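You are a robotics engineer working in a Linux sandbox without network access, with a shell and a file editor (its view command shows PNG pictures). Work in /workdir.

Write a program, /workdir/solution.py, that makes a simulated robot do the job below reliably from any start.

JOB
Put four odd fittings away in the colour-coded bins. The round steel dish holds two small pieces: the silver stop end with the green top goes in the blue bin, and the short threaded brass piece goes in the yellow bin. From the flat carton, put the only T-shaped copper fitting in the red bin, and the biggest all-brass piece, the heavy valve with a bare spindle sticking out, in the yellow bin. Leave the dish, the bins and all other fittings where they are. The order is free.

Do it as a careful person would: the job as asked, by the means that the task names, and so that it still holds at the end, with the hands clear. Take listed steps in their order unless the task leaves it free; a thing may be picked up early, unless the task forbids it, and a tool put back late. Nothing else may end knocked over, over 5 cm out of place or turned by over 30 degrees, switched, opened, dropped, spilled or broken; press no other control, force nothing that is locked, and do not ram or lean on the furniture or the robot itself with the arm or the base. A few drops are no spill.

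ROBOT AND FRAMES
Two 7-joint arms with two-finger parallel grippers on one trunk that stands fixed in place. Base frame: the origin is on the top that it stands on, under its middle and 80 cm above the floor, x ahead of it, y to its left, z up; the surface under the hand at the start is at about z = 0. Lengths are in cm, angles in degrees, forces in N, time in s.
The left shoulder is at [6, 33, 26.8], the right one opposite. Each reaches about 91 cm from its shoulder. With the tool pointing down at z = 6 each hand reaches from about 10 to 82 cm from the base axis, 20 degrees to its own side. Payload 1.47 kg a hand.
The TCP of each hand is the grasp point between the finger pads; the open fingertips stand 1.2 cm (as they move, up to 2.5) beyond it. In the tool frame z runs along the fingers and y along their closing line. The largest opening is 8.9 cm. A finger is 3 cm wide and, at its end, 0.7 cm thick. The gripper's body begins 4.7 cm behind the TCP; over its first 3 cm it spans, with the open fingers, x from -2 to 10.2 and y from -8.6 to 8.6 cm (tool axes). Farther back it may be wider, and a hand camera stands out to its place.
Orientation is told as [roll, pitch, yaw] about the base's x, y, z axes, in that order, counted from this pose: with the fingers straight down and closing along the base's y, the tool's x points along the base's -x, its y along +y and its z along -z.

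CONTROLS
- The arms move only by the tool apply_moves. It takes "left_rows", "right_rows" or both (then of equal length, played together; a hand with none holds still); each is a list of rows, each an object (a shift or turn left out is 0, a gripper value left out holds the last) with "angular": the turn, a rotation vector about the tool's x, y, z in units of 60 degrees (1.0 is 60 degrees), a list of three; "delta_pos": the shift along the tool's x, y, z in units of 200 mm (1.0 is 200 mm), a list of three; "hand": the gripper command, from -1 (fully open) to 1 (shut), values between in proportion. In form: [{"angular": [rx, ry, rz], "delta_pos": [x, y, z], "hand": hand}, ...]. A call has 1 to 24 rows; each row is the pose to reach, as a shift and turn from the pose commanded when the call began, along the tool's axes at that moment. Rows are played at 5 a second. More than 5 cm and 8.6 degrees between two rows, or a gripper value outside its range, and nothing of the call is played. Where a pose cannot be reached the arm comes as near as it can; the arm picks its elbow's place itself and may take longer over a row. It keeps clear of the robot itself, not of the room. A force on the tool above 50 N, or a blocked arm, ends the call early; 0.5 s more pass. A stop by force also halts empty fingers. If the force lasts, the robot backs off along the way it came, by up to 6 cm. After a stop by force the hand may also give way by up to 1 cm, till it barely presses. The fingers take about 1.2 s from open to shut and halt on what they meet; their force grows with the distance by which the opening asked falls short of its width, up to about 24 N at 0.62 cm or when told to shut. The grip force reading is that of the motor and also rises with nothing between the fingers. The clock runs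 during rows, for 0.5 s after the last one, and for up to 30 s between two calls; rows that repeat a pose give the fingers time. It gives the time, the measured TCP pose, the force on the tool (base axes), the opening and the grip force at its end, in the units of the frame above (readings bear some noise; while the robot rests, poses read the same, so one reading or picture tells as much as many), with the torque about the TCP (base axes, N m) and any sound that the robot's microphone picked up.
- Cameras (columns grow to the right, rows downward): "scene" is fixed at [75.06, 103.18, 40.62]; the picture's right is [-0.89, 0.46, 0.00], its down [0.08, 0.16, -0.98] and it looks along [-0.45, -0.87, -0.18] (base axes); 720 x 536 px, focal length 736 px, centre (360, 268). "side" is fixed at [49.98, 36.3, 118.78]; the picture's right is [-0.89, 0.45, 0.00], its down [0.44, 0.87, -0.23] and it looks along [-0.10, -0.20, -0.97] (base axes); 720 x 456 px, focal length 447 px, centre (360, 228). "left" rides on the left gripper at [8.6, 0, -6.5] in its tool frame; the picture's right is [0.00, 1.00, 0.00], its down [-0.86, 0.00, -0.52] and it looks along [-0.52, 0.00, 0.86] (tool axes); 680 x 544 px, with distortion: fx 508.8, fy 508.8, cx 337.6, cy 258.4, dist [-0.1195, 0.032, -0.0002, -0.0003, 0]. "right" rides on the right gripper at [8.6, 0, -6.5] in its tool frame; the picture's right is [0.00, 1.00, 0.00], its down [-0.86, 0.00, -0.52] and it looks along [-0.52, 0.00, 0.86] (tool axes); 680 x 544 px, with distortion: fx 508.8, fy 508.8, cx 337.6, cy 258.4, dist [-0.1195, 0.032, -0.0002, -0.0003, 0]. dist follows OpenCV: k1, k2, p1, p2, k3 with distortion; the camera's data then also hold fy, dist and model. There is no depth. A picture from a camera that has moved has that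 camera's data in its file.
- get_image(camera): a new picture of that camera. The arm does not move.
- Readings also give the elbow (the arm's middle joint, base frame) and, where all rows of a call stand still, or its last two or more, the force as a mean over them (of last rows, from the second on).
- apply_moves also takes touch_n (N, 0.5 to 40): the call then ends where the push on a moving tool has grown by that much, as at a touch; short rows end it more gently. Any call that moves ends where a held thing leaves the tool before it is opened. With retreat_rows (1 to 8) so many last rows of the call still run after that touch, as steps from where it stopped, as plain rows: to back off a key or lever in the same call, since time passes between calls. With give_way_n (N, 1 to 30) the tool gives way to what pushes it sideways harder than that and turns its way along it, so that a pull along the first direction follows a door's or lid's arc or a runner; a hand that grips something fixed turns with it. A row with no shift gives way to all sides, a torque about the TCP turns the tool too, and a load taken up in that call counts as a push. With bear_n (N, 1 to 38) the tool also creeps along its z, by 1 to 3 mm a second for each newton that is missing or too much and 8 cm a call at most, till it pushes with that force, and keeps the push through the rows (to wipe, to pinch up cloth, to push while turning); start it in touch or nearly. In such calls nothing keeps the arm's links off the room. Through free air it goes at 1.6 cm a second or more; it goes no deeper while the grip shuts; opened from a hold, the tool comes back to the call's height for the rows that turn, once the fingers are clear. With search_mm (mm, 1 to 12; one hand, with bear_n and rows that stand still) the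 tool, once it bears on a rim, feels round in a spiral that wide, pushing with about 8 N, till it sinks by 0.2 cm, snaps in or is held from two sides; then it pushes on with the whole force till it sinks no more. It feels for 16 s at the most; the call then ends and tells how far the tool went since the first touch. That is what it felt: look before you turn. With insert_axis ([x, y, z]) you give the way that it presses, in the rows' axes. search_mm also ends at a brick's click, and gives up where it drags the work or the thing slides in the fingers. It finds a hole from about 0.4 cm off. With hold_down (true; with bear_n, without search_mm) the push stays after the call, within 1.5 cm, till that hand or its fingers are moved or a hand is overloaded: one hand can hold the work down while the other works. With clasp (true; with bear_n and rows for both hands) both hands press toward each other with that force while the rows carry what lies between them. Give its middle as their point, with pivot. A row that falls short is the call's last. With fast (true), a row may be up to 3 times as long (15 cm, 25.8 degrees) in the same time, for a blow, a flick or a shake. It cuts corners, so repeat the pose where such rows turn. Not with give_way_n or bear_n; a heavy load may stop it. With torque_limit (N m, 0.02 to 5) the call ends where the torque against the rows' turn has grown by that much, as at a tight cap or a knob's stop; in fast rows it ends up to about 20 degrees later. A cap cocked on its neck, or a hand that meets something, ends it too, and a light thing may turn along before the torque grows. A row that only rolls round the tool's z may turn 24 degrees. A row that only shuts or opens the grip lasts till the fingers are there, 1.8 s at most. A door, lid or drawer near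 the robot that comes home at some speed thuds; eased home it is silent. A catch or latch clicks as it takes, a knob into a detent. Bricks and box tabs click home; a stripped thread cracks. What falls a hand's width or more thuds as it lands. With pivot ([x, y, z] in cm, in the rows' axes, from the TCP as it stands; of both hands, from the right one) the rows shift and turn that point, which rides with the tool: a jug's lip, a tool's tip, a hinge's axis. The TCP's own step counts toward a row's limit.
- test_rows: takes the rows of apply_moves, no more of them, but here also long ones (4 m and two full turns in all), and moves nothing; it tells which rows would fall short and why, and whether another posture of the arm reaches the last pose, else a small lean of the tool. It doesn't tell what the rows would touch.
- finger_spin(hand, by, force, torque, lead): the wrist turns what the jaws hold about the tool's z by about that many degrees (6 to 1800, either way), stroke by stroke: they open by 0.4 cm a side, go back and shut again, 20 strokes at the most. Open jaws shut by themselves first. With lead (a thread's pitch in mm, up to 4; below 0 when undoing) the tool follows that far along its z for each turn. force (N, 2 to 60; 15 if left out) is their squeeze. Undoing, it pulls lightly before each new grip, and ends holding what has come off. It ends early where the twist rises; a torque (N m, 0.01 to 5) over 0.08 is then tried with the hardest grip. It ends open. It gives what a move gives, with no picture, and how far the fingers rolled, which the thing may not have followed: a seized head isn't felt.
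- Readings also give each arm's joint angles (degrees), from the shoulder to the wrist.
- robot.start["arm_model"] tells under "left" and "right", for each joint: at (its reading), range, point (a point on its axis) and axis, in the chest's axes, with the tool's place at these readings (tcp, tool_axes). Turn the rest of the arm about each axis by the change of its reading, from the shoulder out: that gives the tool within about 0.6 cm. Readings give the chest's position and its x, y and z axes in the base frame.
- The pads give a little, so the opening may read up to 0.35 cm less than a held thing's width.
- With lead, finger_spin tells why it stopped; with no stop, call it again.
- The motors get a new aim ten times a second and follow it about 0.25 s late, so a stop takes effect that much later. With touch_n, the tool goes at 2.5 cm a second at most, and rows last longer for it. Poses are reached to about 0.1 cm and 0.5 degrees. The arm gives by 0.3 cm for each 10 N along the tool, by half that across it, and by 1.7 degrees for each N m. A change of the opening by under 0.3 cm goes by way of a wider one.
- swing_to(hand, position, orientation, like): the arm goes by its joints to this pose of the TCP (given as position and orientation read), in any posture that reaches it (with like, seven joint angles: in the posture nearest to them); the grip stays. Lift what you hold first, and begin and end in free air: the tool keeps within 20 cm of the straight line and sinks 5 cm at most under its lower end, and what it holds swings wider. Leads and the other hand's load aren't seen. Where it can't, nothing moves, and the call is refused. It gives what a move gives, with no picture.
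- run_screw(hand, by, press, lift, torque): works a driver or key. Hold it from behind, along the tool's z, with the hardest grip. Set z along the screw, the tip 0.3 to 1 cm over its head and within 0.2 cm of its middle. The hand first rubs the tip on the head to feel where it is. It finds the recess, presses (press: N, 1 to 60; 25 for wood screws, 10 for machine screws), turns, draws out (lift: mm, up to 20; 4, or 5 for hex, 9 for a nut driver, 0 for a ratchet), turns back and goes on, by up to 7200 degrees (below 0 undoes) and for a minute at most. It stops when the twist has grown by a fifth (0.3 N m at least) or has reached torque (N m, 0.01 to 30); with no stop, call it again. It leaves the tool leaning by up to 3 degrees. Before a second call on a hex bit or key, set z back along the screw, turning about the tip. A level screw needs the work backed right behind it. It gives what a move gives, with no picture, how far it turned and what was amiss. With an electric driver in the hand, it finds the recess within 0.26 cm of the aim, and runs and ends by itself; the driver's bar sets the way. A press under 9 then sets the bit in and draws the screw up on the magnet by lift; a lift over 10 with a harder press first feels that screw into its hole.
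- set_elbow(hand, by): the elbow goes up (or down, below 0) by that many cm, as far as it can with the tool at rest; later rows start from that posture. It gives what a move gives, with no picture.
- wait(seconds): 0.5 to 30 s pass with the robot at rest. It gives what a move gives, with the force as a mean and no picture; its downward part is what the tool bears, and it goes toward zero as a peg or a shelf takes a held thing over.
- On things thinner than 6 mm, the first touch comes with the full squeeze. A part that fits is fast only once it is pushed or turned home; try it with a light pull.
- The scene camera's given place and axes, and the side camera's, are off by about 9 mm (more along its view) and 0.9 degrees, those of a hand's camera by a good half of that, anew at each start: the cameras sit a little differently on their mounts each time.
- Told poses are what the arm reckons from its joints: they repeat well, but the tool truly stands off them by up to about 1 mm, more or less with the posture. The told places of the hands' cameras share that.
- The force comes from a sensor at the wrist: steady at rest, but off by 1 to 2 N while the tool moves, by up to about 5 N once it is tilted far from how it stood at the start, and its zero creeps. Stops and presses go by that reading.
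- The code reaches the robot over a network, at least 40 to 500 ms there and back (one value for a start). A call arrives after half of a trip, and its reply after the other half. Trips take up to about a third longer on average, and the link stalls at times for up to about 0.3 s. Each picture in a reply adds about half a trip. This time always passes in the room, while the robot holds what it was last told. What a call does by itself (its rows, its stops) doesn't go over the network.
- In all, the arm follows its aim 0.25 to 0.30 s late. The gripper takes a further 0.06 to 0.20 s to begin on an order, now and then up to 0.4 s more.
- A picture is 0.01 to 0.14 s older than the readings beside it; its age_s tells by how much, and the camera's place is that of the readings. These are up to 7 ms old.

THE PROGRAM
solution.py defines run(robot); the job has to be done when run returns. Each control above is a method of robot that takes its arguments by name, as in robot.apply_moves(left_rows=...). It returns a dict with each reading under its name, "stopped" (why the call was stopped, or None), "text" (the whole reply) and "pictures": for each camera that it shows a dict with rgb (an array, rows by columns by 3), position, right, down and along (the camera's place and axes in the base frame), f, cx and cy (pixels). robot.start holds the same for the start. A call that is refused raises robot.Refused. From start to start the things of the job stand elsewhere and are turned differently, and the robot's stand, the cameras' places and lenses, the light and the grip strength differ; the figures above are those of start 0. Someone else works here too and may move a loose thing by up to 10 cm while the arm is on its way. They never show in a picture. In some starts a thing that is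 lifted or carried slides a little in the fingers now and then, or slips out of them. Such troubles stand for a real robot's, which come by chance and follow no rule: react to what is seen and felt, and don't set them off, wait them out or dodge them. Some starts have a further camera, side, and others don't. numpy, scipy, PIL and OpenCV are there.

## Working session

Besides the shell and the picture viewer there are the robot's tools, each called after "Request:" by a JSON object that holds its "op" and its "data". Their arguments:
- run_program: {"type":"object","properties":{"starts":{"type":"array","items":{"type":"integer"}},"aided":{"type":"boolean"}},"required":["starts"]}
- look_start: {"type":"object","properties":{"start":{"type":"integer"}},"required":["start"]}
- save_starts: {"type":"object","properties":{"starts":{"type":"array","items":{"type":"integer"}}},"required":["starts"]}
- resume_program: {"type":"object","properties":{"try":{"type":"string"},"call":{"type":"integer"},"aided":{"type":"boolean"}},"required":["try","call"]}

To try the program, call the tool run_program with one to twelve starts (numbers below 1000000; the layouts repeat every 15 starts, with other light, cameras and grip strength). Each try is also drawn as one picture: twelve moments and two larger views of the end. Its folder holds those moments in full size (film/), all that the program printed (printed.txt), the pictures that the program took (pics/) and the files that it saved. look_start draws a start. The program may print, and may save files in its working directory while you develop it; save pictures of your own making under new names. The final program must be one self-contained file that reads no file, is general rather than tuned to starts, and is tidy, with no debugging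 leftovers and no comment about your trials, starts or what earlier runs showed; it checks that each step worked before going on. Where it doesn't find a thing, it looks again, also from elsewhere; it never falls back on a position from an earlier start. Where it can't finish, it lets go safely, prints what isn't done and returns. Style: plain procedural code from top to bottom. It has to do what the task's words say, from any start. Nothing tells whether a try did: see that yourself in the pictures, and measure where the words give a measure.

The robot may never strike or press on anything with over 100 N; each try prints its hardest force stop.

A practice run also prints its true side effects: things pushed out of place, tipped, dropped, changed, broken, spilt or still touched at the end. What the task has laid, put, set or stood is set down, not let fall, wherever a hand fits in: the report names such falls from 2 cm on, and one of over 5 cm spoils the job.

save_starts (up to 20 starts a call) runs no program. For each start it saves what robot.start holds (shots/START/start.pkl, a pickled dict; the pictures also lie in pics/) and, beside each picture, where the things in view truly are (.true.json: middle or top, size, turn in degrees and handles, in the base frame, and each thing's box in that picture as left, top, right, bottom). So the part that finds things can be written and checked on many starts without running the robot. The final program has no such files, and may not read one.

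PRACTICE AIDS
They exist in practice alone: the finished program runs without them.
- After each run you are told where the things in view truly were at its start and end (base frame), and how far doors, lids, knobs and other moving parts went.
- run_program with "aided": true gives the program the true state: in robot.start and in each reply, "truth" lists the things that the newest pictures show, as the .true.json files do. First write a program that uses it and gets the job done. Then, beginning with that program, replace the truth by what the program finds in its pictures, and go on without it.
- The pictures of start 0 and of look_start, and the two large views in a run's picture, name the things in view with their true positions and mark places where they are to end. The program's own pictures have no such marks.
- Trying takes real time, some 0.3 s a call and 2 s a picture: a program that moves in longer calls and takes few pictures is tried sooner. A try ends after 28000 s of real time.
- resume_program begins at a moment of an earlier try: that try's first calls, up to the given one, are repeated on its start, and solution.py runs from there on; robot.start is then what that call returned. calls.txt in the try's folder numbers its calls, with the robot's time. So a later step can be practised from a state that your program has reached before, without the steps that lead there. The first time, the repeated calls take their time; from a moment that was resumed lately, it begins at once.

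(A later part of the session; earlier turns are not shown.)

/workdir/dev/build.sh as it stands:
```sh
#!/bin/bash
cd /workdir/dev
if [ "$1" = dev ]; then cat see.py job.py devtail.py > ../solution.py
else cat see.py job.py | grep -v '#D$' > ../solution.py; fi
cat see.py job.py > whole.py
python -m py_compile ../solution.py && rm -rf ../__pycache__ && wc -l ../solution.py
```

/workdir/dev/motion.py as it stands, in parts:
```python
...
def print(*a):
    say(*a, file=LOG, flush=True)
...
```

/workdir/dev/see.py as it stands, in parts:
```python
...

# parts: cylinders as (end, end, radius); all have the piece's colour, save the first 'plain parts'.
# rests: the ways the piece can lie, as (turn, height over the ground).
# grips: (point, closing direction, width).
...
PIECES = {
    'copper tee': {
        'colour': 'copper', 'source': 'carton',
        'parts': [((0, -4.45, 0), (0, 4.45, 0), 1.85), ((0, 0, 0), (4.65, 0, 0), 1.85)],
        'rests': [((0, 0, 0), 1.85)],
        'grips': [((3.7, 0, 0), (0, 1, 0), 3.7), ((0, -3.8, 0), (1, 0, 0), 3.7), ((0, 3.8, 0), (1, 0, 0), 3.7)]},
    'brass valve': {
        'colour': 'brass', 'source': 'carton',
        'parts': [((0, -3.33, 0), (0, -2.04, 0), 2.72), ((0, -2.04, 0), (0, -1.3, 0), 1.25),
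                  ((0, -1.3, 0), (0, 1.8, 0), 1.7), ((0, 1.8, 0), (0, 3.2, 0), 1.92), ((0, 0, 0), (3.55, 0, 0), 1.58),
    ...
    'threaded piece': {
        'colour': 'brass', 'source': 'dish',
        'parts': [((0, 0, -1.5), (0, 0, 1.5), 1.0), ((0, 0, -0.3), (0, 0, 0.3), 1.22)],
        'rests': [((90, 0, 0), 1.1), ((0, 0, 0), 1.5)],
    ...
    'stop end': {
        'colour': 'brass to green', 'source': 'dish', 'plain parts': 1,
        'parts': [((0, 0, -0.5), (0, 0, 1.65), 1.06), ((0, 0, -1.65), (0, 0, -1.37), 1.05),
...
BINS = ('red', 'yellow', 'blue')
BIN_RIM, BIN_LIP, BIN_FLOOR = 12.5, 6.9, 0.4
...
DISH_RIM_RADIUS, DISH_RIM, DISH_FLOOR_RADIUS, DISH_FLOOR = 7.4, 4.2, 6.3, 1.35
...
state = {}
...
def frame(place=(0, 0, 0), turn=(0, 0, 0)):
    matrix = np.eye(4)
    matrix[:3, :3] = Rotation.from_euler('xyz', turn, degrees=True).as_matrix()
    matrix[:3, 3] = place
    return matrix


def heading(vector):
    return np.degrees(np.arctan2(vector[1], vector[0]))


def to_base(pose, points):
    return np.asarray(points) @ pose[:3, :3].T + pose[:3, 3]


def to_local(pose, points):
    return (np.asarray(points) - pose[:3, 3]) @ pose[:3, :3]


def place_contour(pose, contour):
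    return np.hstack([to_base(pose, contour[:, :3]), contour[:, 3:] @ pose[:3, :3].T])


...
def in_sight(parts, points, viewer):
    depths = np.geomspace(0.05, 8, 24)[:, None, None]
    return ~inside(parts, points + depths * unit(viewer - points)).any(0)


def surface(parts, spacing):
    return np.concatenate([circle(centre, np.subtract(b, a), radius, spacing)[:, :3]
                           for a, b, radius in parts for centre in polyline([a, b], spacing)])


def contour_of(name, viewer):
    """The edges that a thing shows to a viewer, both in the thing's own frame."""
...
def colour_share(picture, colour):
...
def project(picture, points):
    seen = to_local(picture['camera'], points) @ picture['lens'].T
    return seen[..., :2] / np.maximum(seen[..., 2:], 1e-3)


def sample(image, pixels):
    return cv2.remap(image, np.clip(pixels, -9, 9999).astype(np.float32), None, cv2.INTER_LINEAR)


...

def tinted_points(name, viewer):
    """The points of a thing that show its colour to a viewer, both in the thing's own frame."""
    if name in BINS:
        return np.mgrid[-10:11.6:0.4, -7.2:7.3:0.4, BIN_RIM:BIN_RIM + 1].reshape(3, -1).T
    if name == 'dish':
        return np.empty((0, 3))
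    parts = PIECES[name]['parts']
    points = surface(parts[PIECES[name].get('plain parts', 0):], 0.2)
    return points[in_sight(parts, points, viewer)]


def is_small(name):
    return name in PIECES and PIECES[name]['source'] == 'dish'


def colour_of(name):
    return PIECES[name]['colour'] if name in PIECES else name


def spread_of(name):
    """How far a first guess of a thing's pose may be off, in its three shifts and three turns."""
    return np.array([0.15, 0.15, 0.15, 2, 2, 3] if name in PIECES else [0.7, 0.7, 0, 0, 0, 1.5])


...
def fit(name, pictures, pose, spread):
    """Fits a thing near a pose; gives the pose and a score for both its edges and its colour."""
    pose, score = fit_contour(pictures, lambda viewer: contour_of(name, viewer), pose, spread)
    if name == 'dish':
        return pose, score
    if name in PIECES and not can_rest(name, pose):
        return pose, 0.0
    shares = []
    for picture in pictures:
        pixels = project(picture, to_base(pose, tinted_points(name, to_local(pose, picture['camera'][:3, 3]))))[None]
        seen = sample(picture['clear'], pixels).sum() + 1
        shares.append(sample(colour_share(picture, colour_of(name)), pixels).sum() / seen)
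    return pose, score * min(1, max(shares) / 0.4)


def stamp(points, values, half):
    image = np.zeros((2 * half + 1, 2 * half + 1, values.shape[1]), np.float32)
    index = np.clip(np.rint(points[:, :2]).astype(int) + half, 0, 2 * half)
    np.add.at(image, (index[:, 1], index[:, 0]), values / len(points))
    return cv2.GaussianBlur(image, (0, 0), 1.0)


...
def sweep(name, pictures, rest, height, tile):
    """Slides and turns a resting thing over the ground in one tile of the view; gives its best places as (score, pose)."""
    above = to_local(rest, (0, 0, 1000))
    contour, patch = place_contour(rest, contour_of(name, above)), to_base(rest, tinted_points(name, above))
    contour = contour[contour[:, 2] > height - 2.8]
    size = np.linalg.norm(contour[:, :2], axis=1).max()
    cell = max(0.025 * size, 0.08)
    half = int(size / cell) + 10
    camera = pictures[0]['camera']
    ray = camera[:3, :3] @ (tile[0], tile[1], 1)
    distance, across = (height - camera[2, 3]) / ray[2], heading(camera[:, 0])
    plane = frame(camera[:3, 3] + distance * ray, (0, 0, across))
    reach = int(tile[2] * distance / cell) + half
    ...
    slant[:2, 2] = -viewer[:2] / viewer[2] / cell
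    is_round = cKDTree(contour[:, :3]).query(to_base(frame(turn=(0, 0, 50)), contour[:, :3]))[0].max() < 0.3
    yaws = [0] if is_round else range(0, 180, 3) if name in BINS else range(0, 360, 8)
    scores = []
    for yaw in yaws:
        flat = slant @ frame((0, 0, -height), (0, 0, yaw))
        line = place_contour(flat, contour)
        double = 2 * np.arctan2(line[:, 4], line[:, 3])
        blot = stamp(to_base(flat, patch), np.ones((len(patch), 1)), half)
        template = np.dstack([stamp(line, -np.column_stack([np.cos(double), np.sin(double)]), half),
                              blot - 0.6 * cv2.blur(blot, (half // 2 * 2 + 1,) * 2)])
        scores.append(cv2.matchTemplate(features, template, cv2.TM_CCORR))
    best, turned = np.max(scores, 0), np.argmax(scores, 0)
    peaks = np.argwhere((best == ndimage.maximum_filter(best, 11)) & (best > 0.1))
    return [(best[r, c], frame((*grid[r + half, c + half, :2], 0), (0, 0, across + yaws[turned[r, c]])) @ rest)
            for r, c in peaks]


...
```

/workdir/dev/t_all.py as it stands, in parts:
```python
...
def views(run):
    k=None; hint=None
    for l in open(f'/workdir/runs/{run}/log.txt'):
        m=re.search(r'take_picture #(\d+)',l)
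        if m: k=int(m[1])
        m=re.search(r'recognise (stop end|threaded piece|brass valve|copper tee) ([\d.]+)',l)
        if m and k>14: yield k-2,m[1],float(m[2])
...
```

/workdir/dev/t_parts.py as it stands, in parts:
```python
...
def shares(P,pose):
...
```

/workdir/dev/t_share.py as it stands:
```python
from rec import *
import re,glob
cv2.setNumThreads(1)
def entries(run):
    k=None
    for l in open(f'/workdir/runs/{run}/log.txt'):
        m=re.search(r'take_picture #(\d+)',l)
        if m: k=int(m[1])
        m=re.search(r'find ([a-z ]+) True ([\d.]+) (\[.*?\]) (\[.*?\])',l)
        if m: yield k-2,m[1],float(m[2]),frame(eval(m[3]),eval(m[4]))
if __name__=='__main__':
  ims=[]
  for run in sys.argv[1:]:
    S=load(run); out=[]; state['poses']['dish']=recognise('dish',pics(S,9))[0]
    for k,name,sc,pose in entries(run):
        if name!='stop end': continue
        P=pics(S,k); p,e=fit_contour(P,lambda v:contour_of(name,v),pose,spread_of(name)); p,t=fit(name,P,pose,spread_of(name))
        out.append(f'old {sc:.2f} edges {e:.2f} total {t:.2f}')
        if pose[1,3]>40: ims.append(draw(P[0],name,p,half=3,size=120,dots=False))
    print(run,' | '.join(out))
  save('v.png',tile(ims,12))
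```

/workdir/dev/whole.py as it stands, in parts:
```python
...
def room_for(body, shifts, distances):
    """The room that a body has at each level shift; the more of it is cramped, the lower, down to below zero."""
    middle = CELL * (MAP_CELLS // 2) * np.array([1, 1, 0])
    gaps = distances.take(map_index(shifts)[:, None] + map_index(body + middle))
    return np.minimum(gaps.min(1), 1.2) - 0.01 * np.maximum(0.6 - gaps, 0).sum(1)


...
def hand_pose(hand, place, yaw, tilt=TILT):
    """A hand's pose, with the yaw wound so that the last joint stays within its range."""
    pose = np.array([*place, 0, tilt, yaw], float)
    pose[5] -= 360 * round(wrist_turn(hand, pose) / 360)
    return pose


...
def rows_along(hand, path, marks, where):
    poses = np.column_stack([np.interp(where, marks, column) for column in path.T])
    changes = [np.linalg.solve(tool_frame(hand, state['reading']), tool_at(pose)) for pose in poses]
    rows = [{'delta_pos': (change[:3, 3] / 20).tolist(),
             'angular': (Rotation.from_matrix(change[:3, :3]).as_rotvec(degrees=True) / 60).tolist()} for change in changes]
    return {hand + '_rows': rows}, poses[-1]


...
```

View /workdir/dev/v.png

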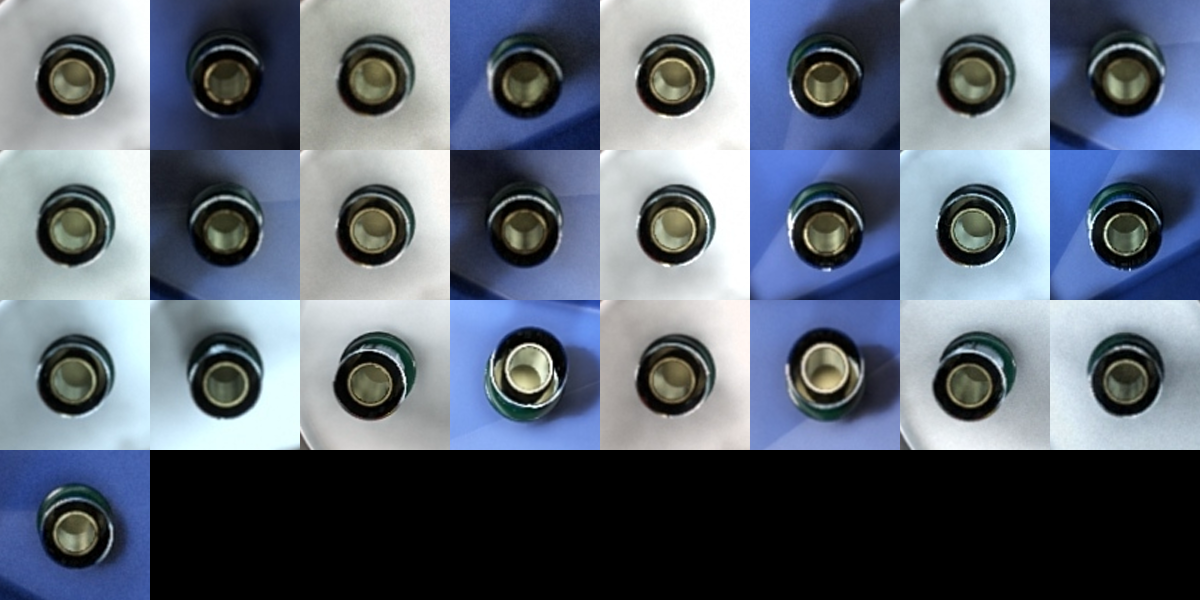

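```bash
cd /workdir/dev; python - <<'EOF'
s=open('see.py').read()
s=s.replace("""# parts: cylinders as (end, end, radius); all have the piece's colour, save the first 'plain parts'.
""","""# parts: cylinders as (end, end, radius).
# tinted: the groups of parts, of which one at least shows the piece's colour.
""")
s=s.replace("""        'colour': 'copper', 'source': 'carton',
""","""        'colour': 'copper', 'source': 'carton', 'tinted': [range(2)],
""")
s=s.replace("""        'colour': 'brass', 'source': 'carton',
""","""        'colour': 'brass', 'source': 'carton', 'tinted': [range(7)],
""")
s=s.replace("""        'colour': 'brass', 'source': 'dish',
""","""        'colour': 'brass', 'source': 'dish', 'tinted': [range(2)],
""")
s=s.replace("'source': 'dish', 'plain parts': 1,","'source': 'dish', 'tinted': [(1, 2), (3,)],")
old=s[s.index("def tinted_points"):s.index("def is_small")]
new='''def tinted_patches(name, viewer):
    """The patches of points where a thing may show its colour to a viewer, all in the thing's own frame."""
    if name in BINS:
        return [np.mgrid[-10:11.6:0.4, -7.2:7.3:0.4, BIN_RIM:BIN_RIM + 1].reshape(3, -1).T]
    if name == 'dish':
        return []
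    parts = PIECES[name]['parts']
    patches = [surface([parts[index] for index in group], 0.2) for group in PIECES[name]['tinted']]
    patches = [points[in_sight(parts, points, viewer)] for points in patches]
    return [points for points in patches if len(points) > 10]


'''
s=s.replace(old,new)
old=s[s.index("    shares = []\n"):s.index("def stamp")]
new='''    shares = [0]
    for picture in pictures:
        for patch in tinted_patches(name, to_local(pose, picture['camera'][:3, 3])):
            pixels = project(picture, to_base(pose, patch))[None]
            seen = sample(picture['clear'], pixels).sum() + 1
            shares.append(sample(colour_share(picture, colour_of(name)), pixels).sum() / seen)
    return pose, score * min(1, max(shares) / 0.4)


'''
s=s.replace(old,new)
s=s.replace("""    contour, patch = place_contour(rest, contour_of(name, above)), to_base(rest, tinted_points(name, above))
""","""    contour, patches = place_contour(rest, contour_of(name, above)), tinted_patches(name, above)
""")
s=s.replace("""        blot = stamp(to_base(flat, patch), np.ones((len(patch), 1)), half)
""","""        blot = np.zeros((2 * half + 1,) * 2, np.float32)
        for patch in patches:
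            blot += stamp(to_base(flat @ rest, patch), np.ones((len(patch), 1)), half) / len(patches)
""")
open('see.py','w').write(s)
EOF
./build.sh dev; grep -n "tinted" see.py job.py
(python t_share.py 014_start101 014_start202 014_start303 014_start404 013_start35 013_start39 013_start40 015_start42 > a.txt 2>&1 &  python t_all.py st,th 014_start505 014_start707 013_start39 013_start40 > b.txt 2>&1; wait); cat a.txt b.txt
```

```text
1091 ../solution.py
see.py:23:# tinted: the groups of parts, of which one at least shows the piece's colour.
see.py:29:        'colour': 'copper', 'source': 'carton', 'tinted': [range(2)],
see.py:34:        'colour': 'brass', 'source': 'carton', 'tinted': [range(7)],
see.py:41:        'colour': 'brass', 'source': 'dish', 'tinted': [range(2)],
see.py:46:        'colour': 'brass to green', 'source': 'dish', 'tinted': [(1, 2), (3,)],
see.py:354:def tinted_patches(name, viewer):
see.py:361:    patches = [surface([parts[index] for index in group], 0.2) for group in PIECES[name]['tinted']]
see.py:403:        for patch in tinted_patches(name, to_local(pose, picture['camera'][:3, 3])):
see.py:432:    contour, patches = place_contour(rest, contour_of(name, above)), tinted_patches(name, above)
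014_start101 old 0.48 edges 0.51 total 0.51 | old 0.33 edges 0.33 total 0.33
014_start202 old 0.44 edges 0.47 total 0.47 | old 0.31 edges 0.34 total 0.34
014_start303 old 0.50 edges 0.51 total 0.51 | old 0.41 edges 0.39 total 0.39
014_start404 old 0.45 edges 0.50 total 0.50 | old 0.31 edges 0.33 total 0.33
013_start35 old 0.33 edges 0.50 total 0.50 | old 0.28 edges 0.52 total 0.52
013_start39 old 0.52 edges 0.54 total 0.54 | old 0.33 edges 0.34 total 0.34
013_start40 old 0.46 edges 0.49 total 0.49 | old 0.29 edges 0.28 total 0.28
015_start42 old 0.48 edges 0.49 total 0.49 | old 0.50 edges 0.53 total 0.53 | old 0.36 edges 0.38 total 0.38
Traceback (most recent call last):
  File "/workdir/dev/t_all.py", line 19, in <module>
    t=np.array(S[k+2]['truth'][KEY[name]][0]); tol=1 if is_small(name) else 2.6
               ~~~~~~~~~~~~~~~^^^^^^^^^^^
KeyError: 'press stop end'
```

```bash
cd /workdir/dev; (timeout 560 python t_all.py st 015_start41 015_start42 013_start39 > a.txt 2>&1 &  timeout 560 python t_all.py st 015_start43 015_start44 013_start40 > b.txt 2>&1; wait); cat a.txt b.txt
```

```text
start41 15 stop old 0.44 true 0.48 vis [10, 17, 3] false 0.19 [9.6, 11.8, 2.5] 94
start41 20 stop old 0.27 true 0.39 vis [13, 16, 3] false 0.14 [14.9, 13.1, 2.9] 98
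start41 23 stop old 0.22 true 0.28 vis [13, 16, 3] false 0.21 [9.8, 6.5, 1.3] 91
start41 26 stop old 0.21 true 0.40 vis [13, 16, 3] false 0.11 [15.0, 14.5, 2.7] 97
start41 29 stop old 0.27 true 0.31 vis [13, 16, 3] false 0.20 [13.7, 10.2, 2.7] 91
start41 32 stop old 0.19 true 0.00 --- [13, 16, 3] false 0.17 [37.6, 32.4, 2.2] 116
start41 35 stop old 0.14 true 0.00 --- [13, 16, 3] false 0.14 [6.5, 18.9, 2.3] 91
start41 38 stop old 0.23 true 0.24 vis [13, 16, 3] false 0.20 [14.8, 11.8, 2.7] 91
start41 41 stop old 0.15 true 0.39 vis [13, 16, 3] false 0.24 [15.2, 13.0, 2.8] 93
start41 56 stop old 0.20 true 0.40 vis [13, 16, 3] false 0.13 [14.9, 13.1, 3.0] 98
start42 15 stop old 0.48 true 0.49 vis [4, 17, 3] false 0.10 [7.5, 9.4, 3.0] 98
start42 20 stop old 0.50 true 0.53 vis [4, 17, 3] false 0.24 [4.7, 11.9, 2.4] 94
start42 26 stop old 0.36 true 0.38 vis [17, 48, 2] false 0.09 [22.8, 52.9, 1.5] 95
start39 15 stop old 0.52 true 0.54 vis [4, 17, 3] false 0.14 [-12.1, 8.9, 1.4] 95
start39 21 stop old 0.33 true 0.34 vis [43, 59, 2] false 0.11 [36.2, 55.0, 1.5] 94
start43 15 stop old 0.51 true 0.53 vis [10, 17, 3] false 0.20 [9.7, 11.8, 2.6] 93
start43 20 stop old 0.37 true 0.57 vis [22, 19, 2] false 0.21 [14.1, 10.6, 2.7] 89
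start43 23 stop old 0.26 true 0.45 vis [22, 19, 2] false 0.15 [9.6, 11.7, 2.4] 96
start43 26 stop old 0.13 true 0.00 --- [22, 19, 2] false 0.21 [9.4, 11.7, 2.0] 91
start43 29 stop old 0.23 true 0.12 vis [22, 19, 2] false 0.16 [23.5, 31.8, 2.1] 114
start43 32 stop old 0.25 true 0.00 vis [22, 19, 2] false 0.10 [45.7, 3.3, 1.5] 85
start43 35 stop old 0.37 true 0.00 --- [22, 19, 2] false 0.17 [56.3, 33.8, 2.2] 105
start43 38 stop old 0.25 true 0.36 vis [22, 19, 2] false 0.17 [15.2, 13.1, 2.7] 92
start43 41 stop old 0.36 true 0.55 vis [22, 19, 2] false 0.18 [15.4, 12.8, 2.9] 92
start43 46 stop old 0.36 true 0.55 vis [22, 19, 2] false 0.18 [15.4, 12.8, 2.7] 91
start43 50 stop old 0.35 true 0.56 vis [22, 19, 2] false 0.17 [15.4, 12.6, 2.9] 92
start43 54 stop old 0.34 true 0.50 vis [22, 19, 2] false 0.13 [22.4, 21.0, 1.7] 0
start43 59 stop old 0.28 true 0.44 vis [22, 19, 2] false 0.17 [9.9, 7.3, 2.6] 95
start43 64 stop old 0.31 true 0.43 vis [22, 19, 2] false 0.14 [9.8, 11.6, 2.5] 95
start44 15 stop old 0.48 true 0.49 vis [10, 17, 3] false 0.18 [9.7, 11.7, 2.5] 93
start44 20 stop old 0.25 true 0.34 vis [26, 19, 2] false 0.11 [13.2, 9.2, 2.9] 175
start44 23 stop old 0.24 true 0.28 vis [26, 19, 2] false 0.05 [36.4, 15.4, 2.2] 177
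start44 26 stop old 0.38 true 0.00 --- [26, 19, 2] false 0.18 [54.8, 33.3, 2.2] 109
start44 29 stop old 0.17 true 0.00 --- [26, 19, 2] false 0.15 [6.8, 5.3, 2.0] 85
start44 32 stop old 0.28 true 0.00 vis [26, 19, 2] false 0.17 [36.4, 15.3, 2.3] 174
start44 35 stop old 0.28 true 0.30 vis [26, 19, 2] false 0.14 [27.6, 18.8, 1.5] 92
start44 38 stop old 0.41 true 0.00 --- [26, 19, 2] false 0.17 [56.3, 33.8, 2.3] 104
start44 41 stop old 0.17 true 0.00 vis [26, 19, 2] false 0.11 [26.6, 39.9, 1.3] 94
start44 44 stop old 0.23 true 0.26 vis [26, 19, 2] false 0.22 [14.5, 11.1, 3.0] 94
start44 47 stop old 0.37 true 0.00 --- [26, 19, 2] false 0.11 [9.6, 11.6, 2.8] 16
start44 50 stop old 0.21 true 0.00 vis [26, 19, 2] false 0.23 [9.7, 8.5, 2.8] 87
start44 53 stop old 0.17 true 0.20 vis [26, 19, 2] false 0.23 [13.2, 18.5, 2.6] 90
start44 68 stop old 0.20 true 0.00 --- [26, 19, 2] false 0.27 [5.1, 7.7, 2.2] 108
start44 77 stop old 0.20 true 0.00 --- [26, 19, 2] false 0.25 [5.2, 7.8, 2.5] 109
start40 15 stop old 0.46 true 0.49 vis [10, 17, 3] false 0.11 [15.0, 14.5, 2.8] 97
start40 24 stop old 0.29 true 0.29 vis [43, 61, 2] false 0.21 [37.6, 55.6, 1.4] 92
```

```bash
cd /workdir/dev; awk 'length>120 {print FILENAME":"FNR": "length": "$0}' see.py job.py; python -m pyflakes whole.py 2>&1 | head; grep -n '#D' see.py job.py; cat sliptail.py; cat stats.py; cat sum.sh
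```

```text
see.py:340: 121:             moved = cv2.warpPerspective(detail, warp, detail.shape[1::-1], flags=cv2.INTER_LINEAR | cv2.WARP_INVERSE_MAP)
see.py:430: 123:     """Slides and turns a resting thing over the ground in one tile of the view; gives its best places as (score, pose)."""
see.py:474: 121:         rests = [(frame(turn=(0, 0, yaw)), BIN_RIM, 0) for yaw in (0, 180)] if name in BINS else [(frame(), DISH_RIM, 0)]
see.py:502: 125:         fits += [fit(name, pictures, pose @ frame(side * way), spread_of(name)) for way in np.eye(3) for side in (-0.4, 0.4)]
job.py:147: 124:              'angular': (Rotation.from_matrix(change[:3, :3]).as_rotvec(degrees=True) / 60).tolist()} for change in changes]
job.py:309: 122:     """Things to look at in search of a thing, as (name, pose), the likeliest first; the last come from new wide views."""
job.py:375: 124:                 rooms.append((min(room_for(body, np.zeros((1, 3)), distances)[0], gap + 0.1) + 0.01 * gap, width + 2 * gap))
job.py:400: 121:             pose = hand_pose(hand, to_base(box, shifts[best] + lift), heading(box[:, 0]) + side + askew, grasp[4] + lean)
job.py:525: 128:     state.update({key: {} for key in ('mount', 'mount score', 'backlit', 'greys', 'load', 'poses', 'scores', 'around', 'tall')})
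python3.13: No module named pyflakes
see.py:503:    state['fits'] = [f for f in fits if f[0] is not None]  #D

_rng = np.random.default_rng(0)
_move, _dropped, _pick = move, set(), pick_up
def pick_up(hand, name, plan, check_first):
    state['carried'] = name
    if name not in state.setdefault('slip', {}):
        rng = np.random.default_rng(int(state['robot'].start['pictures']['left']['rgb'].sum()) + len(name) * 7 + ord(name[0]))
        state['slip'][name] = ('lift', 0) if rng.random() < 0.35 else ('carry', rng.uniform(0.05, 0.8))
    return _pick(hand, name, plan, check_first)
def move(hand, poses, step=4.0, **options):
    name = state.get('carried')
    if hand in state['load'] and name not in _dropped:
        phase, share = state['slip'][name]
        if (phase, step) in (('lift', 1.5), ('carry', 3)):
            path = np.array([present_pose(hand), *poses])
            if phase == 'carry':
                marks = path_marks(path, 1, 1e3)
                poses = [*path[1:][marks[1:] < share * marks[-1]], np.array([np.interp(share * marks[-1], marks, c) for c in path.T])]
            _move(hand, poses, step)
            _dropped.add(name); print('SLIP', name, _r(present_pose(hand))); _say('SLIP', name, _r(present_pose(hand)))
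            set_opening(hand, state['reading'][hand + '_gripper_width'] + 1.5)
            return False
    return _move(hand, poses, step, **options)
import re,sys,glob,collections,numpy as np
D=collections.defaultdict(list)
for f in sorted(sum((glob.glob(f'/workdir/runs/{p}*/log.txt') for p in sys.argv[1:]),[])):
    run=f.split('/')[-2]
    for l in open(f):
        m=re.search(r'find ([a-z ]+) True ([\d.]+) \[(.*?)\]',l)
        if m:
            z=eval(m[3]); inbin=m[1] not in('red','yellow','blue') and z[0]>14 and z[1]>10
            D['find '+m[1]+(' in bin' if inbin else '')].append(float(m[2]))
        m=re.search(r'still_there ([a-z ]+) (True|False) ([\d.]+)/([\d.]+)',l)
        if m: D['still '+m[1]].append(float(m[3])/float(m[4]))
        m=re.search(r' lower ([-\d.]+)',l)
        if m: D['lower'].append(float(m[1]))
        if ('move False' in l and "'touch_n': 3" not in l) or 'swing False' in l or ' NO ' in l or re.search('find .* False',l) or 'sound' in l: print(run,l.strip()[:170])
for k in sorted(D): print(k,np.round(sorted(D[k]),2).tolist())
#!/bin/bash
for d in "$@"; do echo == $d; grep -h "recognise\|still\|lower\|truth\|False\|NO" /workdir/runs/$d/log.txt | grep -v "recognise dish\|'touch_n': 3" | awk '$1>75 || $1=="truth"' | sed 's/cpu *[0-9]* //; s/recognise/R/; s/is_still_there/S/; s/\.0\b//g; s/ F=.*J=/ J=/' | cut -c1-120 ; done
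```

```bash
cd /workdir/dev; python - <<'EOF'
def sub(f,pairs):
    s=open(f).read()
    for a,b in pairs:
        assert s.count(a)==1,(f,a,s.count(a))
        s=s.replace(a,b)
    open(f,'w').write(s)
sub('see.py',[
("""            moved = cv2.warpPerspective(detail, warp, detail.shape[1::-1], flags=cv2.INTER_LINEAR | cv2.WARP_INVERSE_MAP)
""","""            moved = cv2.warpPerspective(detail, np.linalg.inv(warp), detail.shape[1::-1])
"""),
('''"""Slides and turns a resting thing over the ground in one tile of the view; gives its best places as (score, pose)."""''',
 '''"""Slides and turns a resting thing over the ground in a tile of the view; gives good places as (score, pose)."""'''),
("""        rests = [(frame(turn=(0, 0, yaw)), BIN_RIM, 0) for yaw in (0, 180)] if name in BINS else [(frame(), DISH_RIM, 0)]
""","""        yaws, height = ((0, 180), BIN_RIM) if name in BINS else ((0,), DISH_RIM)
        rests = [(frame(turn=(0, 0, yaw)), height, 0) for yaw in yaws]
"""),
("""        fits += [fit(name, pictures, pose @ frame(side * way), spread_of(name)) for way in np.eye(3) for side in (-0.4, 0.4)]
""","""        nudges = [frame(side * way) for way in np.eye(3) for side in (-0.4, 0.4)]
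        fits += [fit(name, pictures, pose @ nudge, spread_of(name)) for nudge in nudges]
"""),
])
sub('job.py',[
("""    rows = [{'delta_pos': (change[:3, 3] / 20).tolist(),
             'angular': (Rotation.from_matrix(change[:3, :3]).as_rotvec(degrees=True) / 60).tolist()} for change in changes]
""","""    rows = [{'delta_pos': (change[:3, 3] / 20).tolist(),
             'angular': (Rotation.from_matrix(change[:3, :3]).as_rotvec(degrees=True) / 60).tolist()}
            for change in changes]
"""),
('''"""Things to look at in search of a thing, as (name, pose), the likeliest first; the last come from new wide views."""''',
 '''"""What to look at in search of a thing, as (name, pose), likeliest first; the last come from new wide views."""'''),
("""                rooms.append((min(room_for(body, np.zeros((1, 3)), distances)[0], gap + 0.1) + 0.01 * gap, width + 2 * gap))
""","""                room = room_for(body, np.zeros((1, 3)), distances)[0]
                rooms.append((min(room, gap + 0.1) + 0.01 * gap, width + 2 * gap))
"""),
("""            pose = hand_pose(hand, to_base(box, shifts[best] + lift), heading(box[:, 0]) + side + askew, grasp[4] + lean)
""","""            place = to_base(box, shifts[best] + lift)
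            pose = hand_pose(hand, place, heading(box[:, 0]) + side + askew, grasp[4] + lean)
"""),
("""    state.update({key: {} for key in ('mount', 'mount score', 'backlit', 'greys', 'load', 'poses', 'scores', 'around', 'tall')})
    state.update({'robot': robot, 'reading': robot.start, 'failed': []})
""","""    state.update({'robot': robot, 'reading': robot.start, 'failed': [], 'load': {},
                  'mount': {}, 'mount score': {}, 'backlit': {}, 'greys': {},
                  'poses': {}, 'scores': {}, 'around': {}, 'tall': {}})
"""),
])
EOF
./build.sh dev; awk 'length>120 {print FILENAME":"FNR": "length}' see.py job.py
python - <<'EOF'
import ast,re
src=open('/workdir/dev/whole.py').read()
t=ast.parse(src)
names=[n.name for n in t.body if isinstance(n,ast.FunctionDef)]+[x.id for n in t.body if isinstance(n,ast.Assign) for tt in n.targets for x in ast.walk(tt) if isinstance(x,ast.Name)]
print([n for n in names if len(re.findall(r'\b'+n+r'\b',src))<2])
EOF
```

```text
1097 ../solution.py
['run']
```

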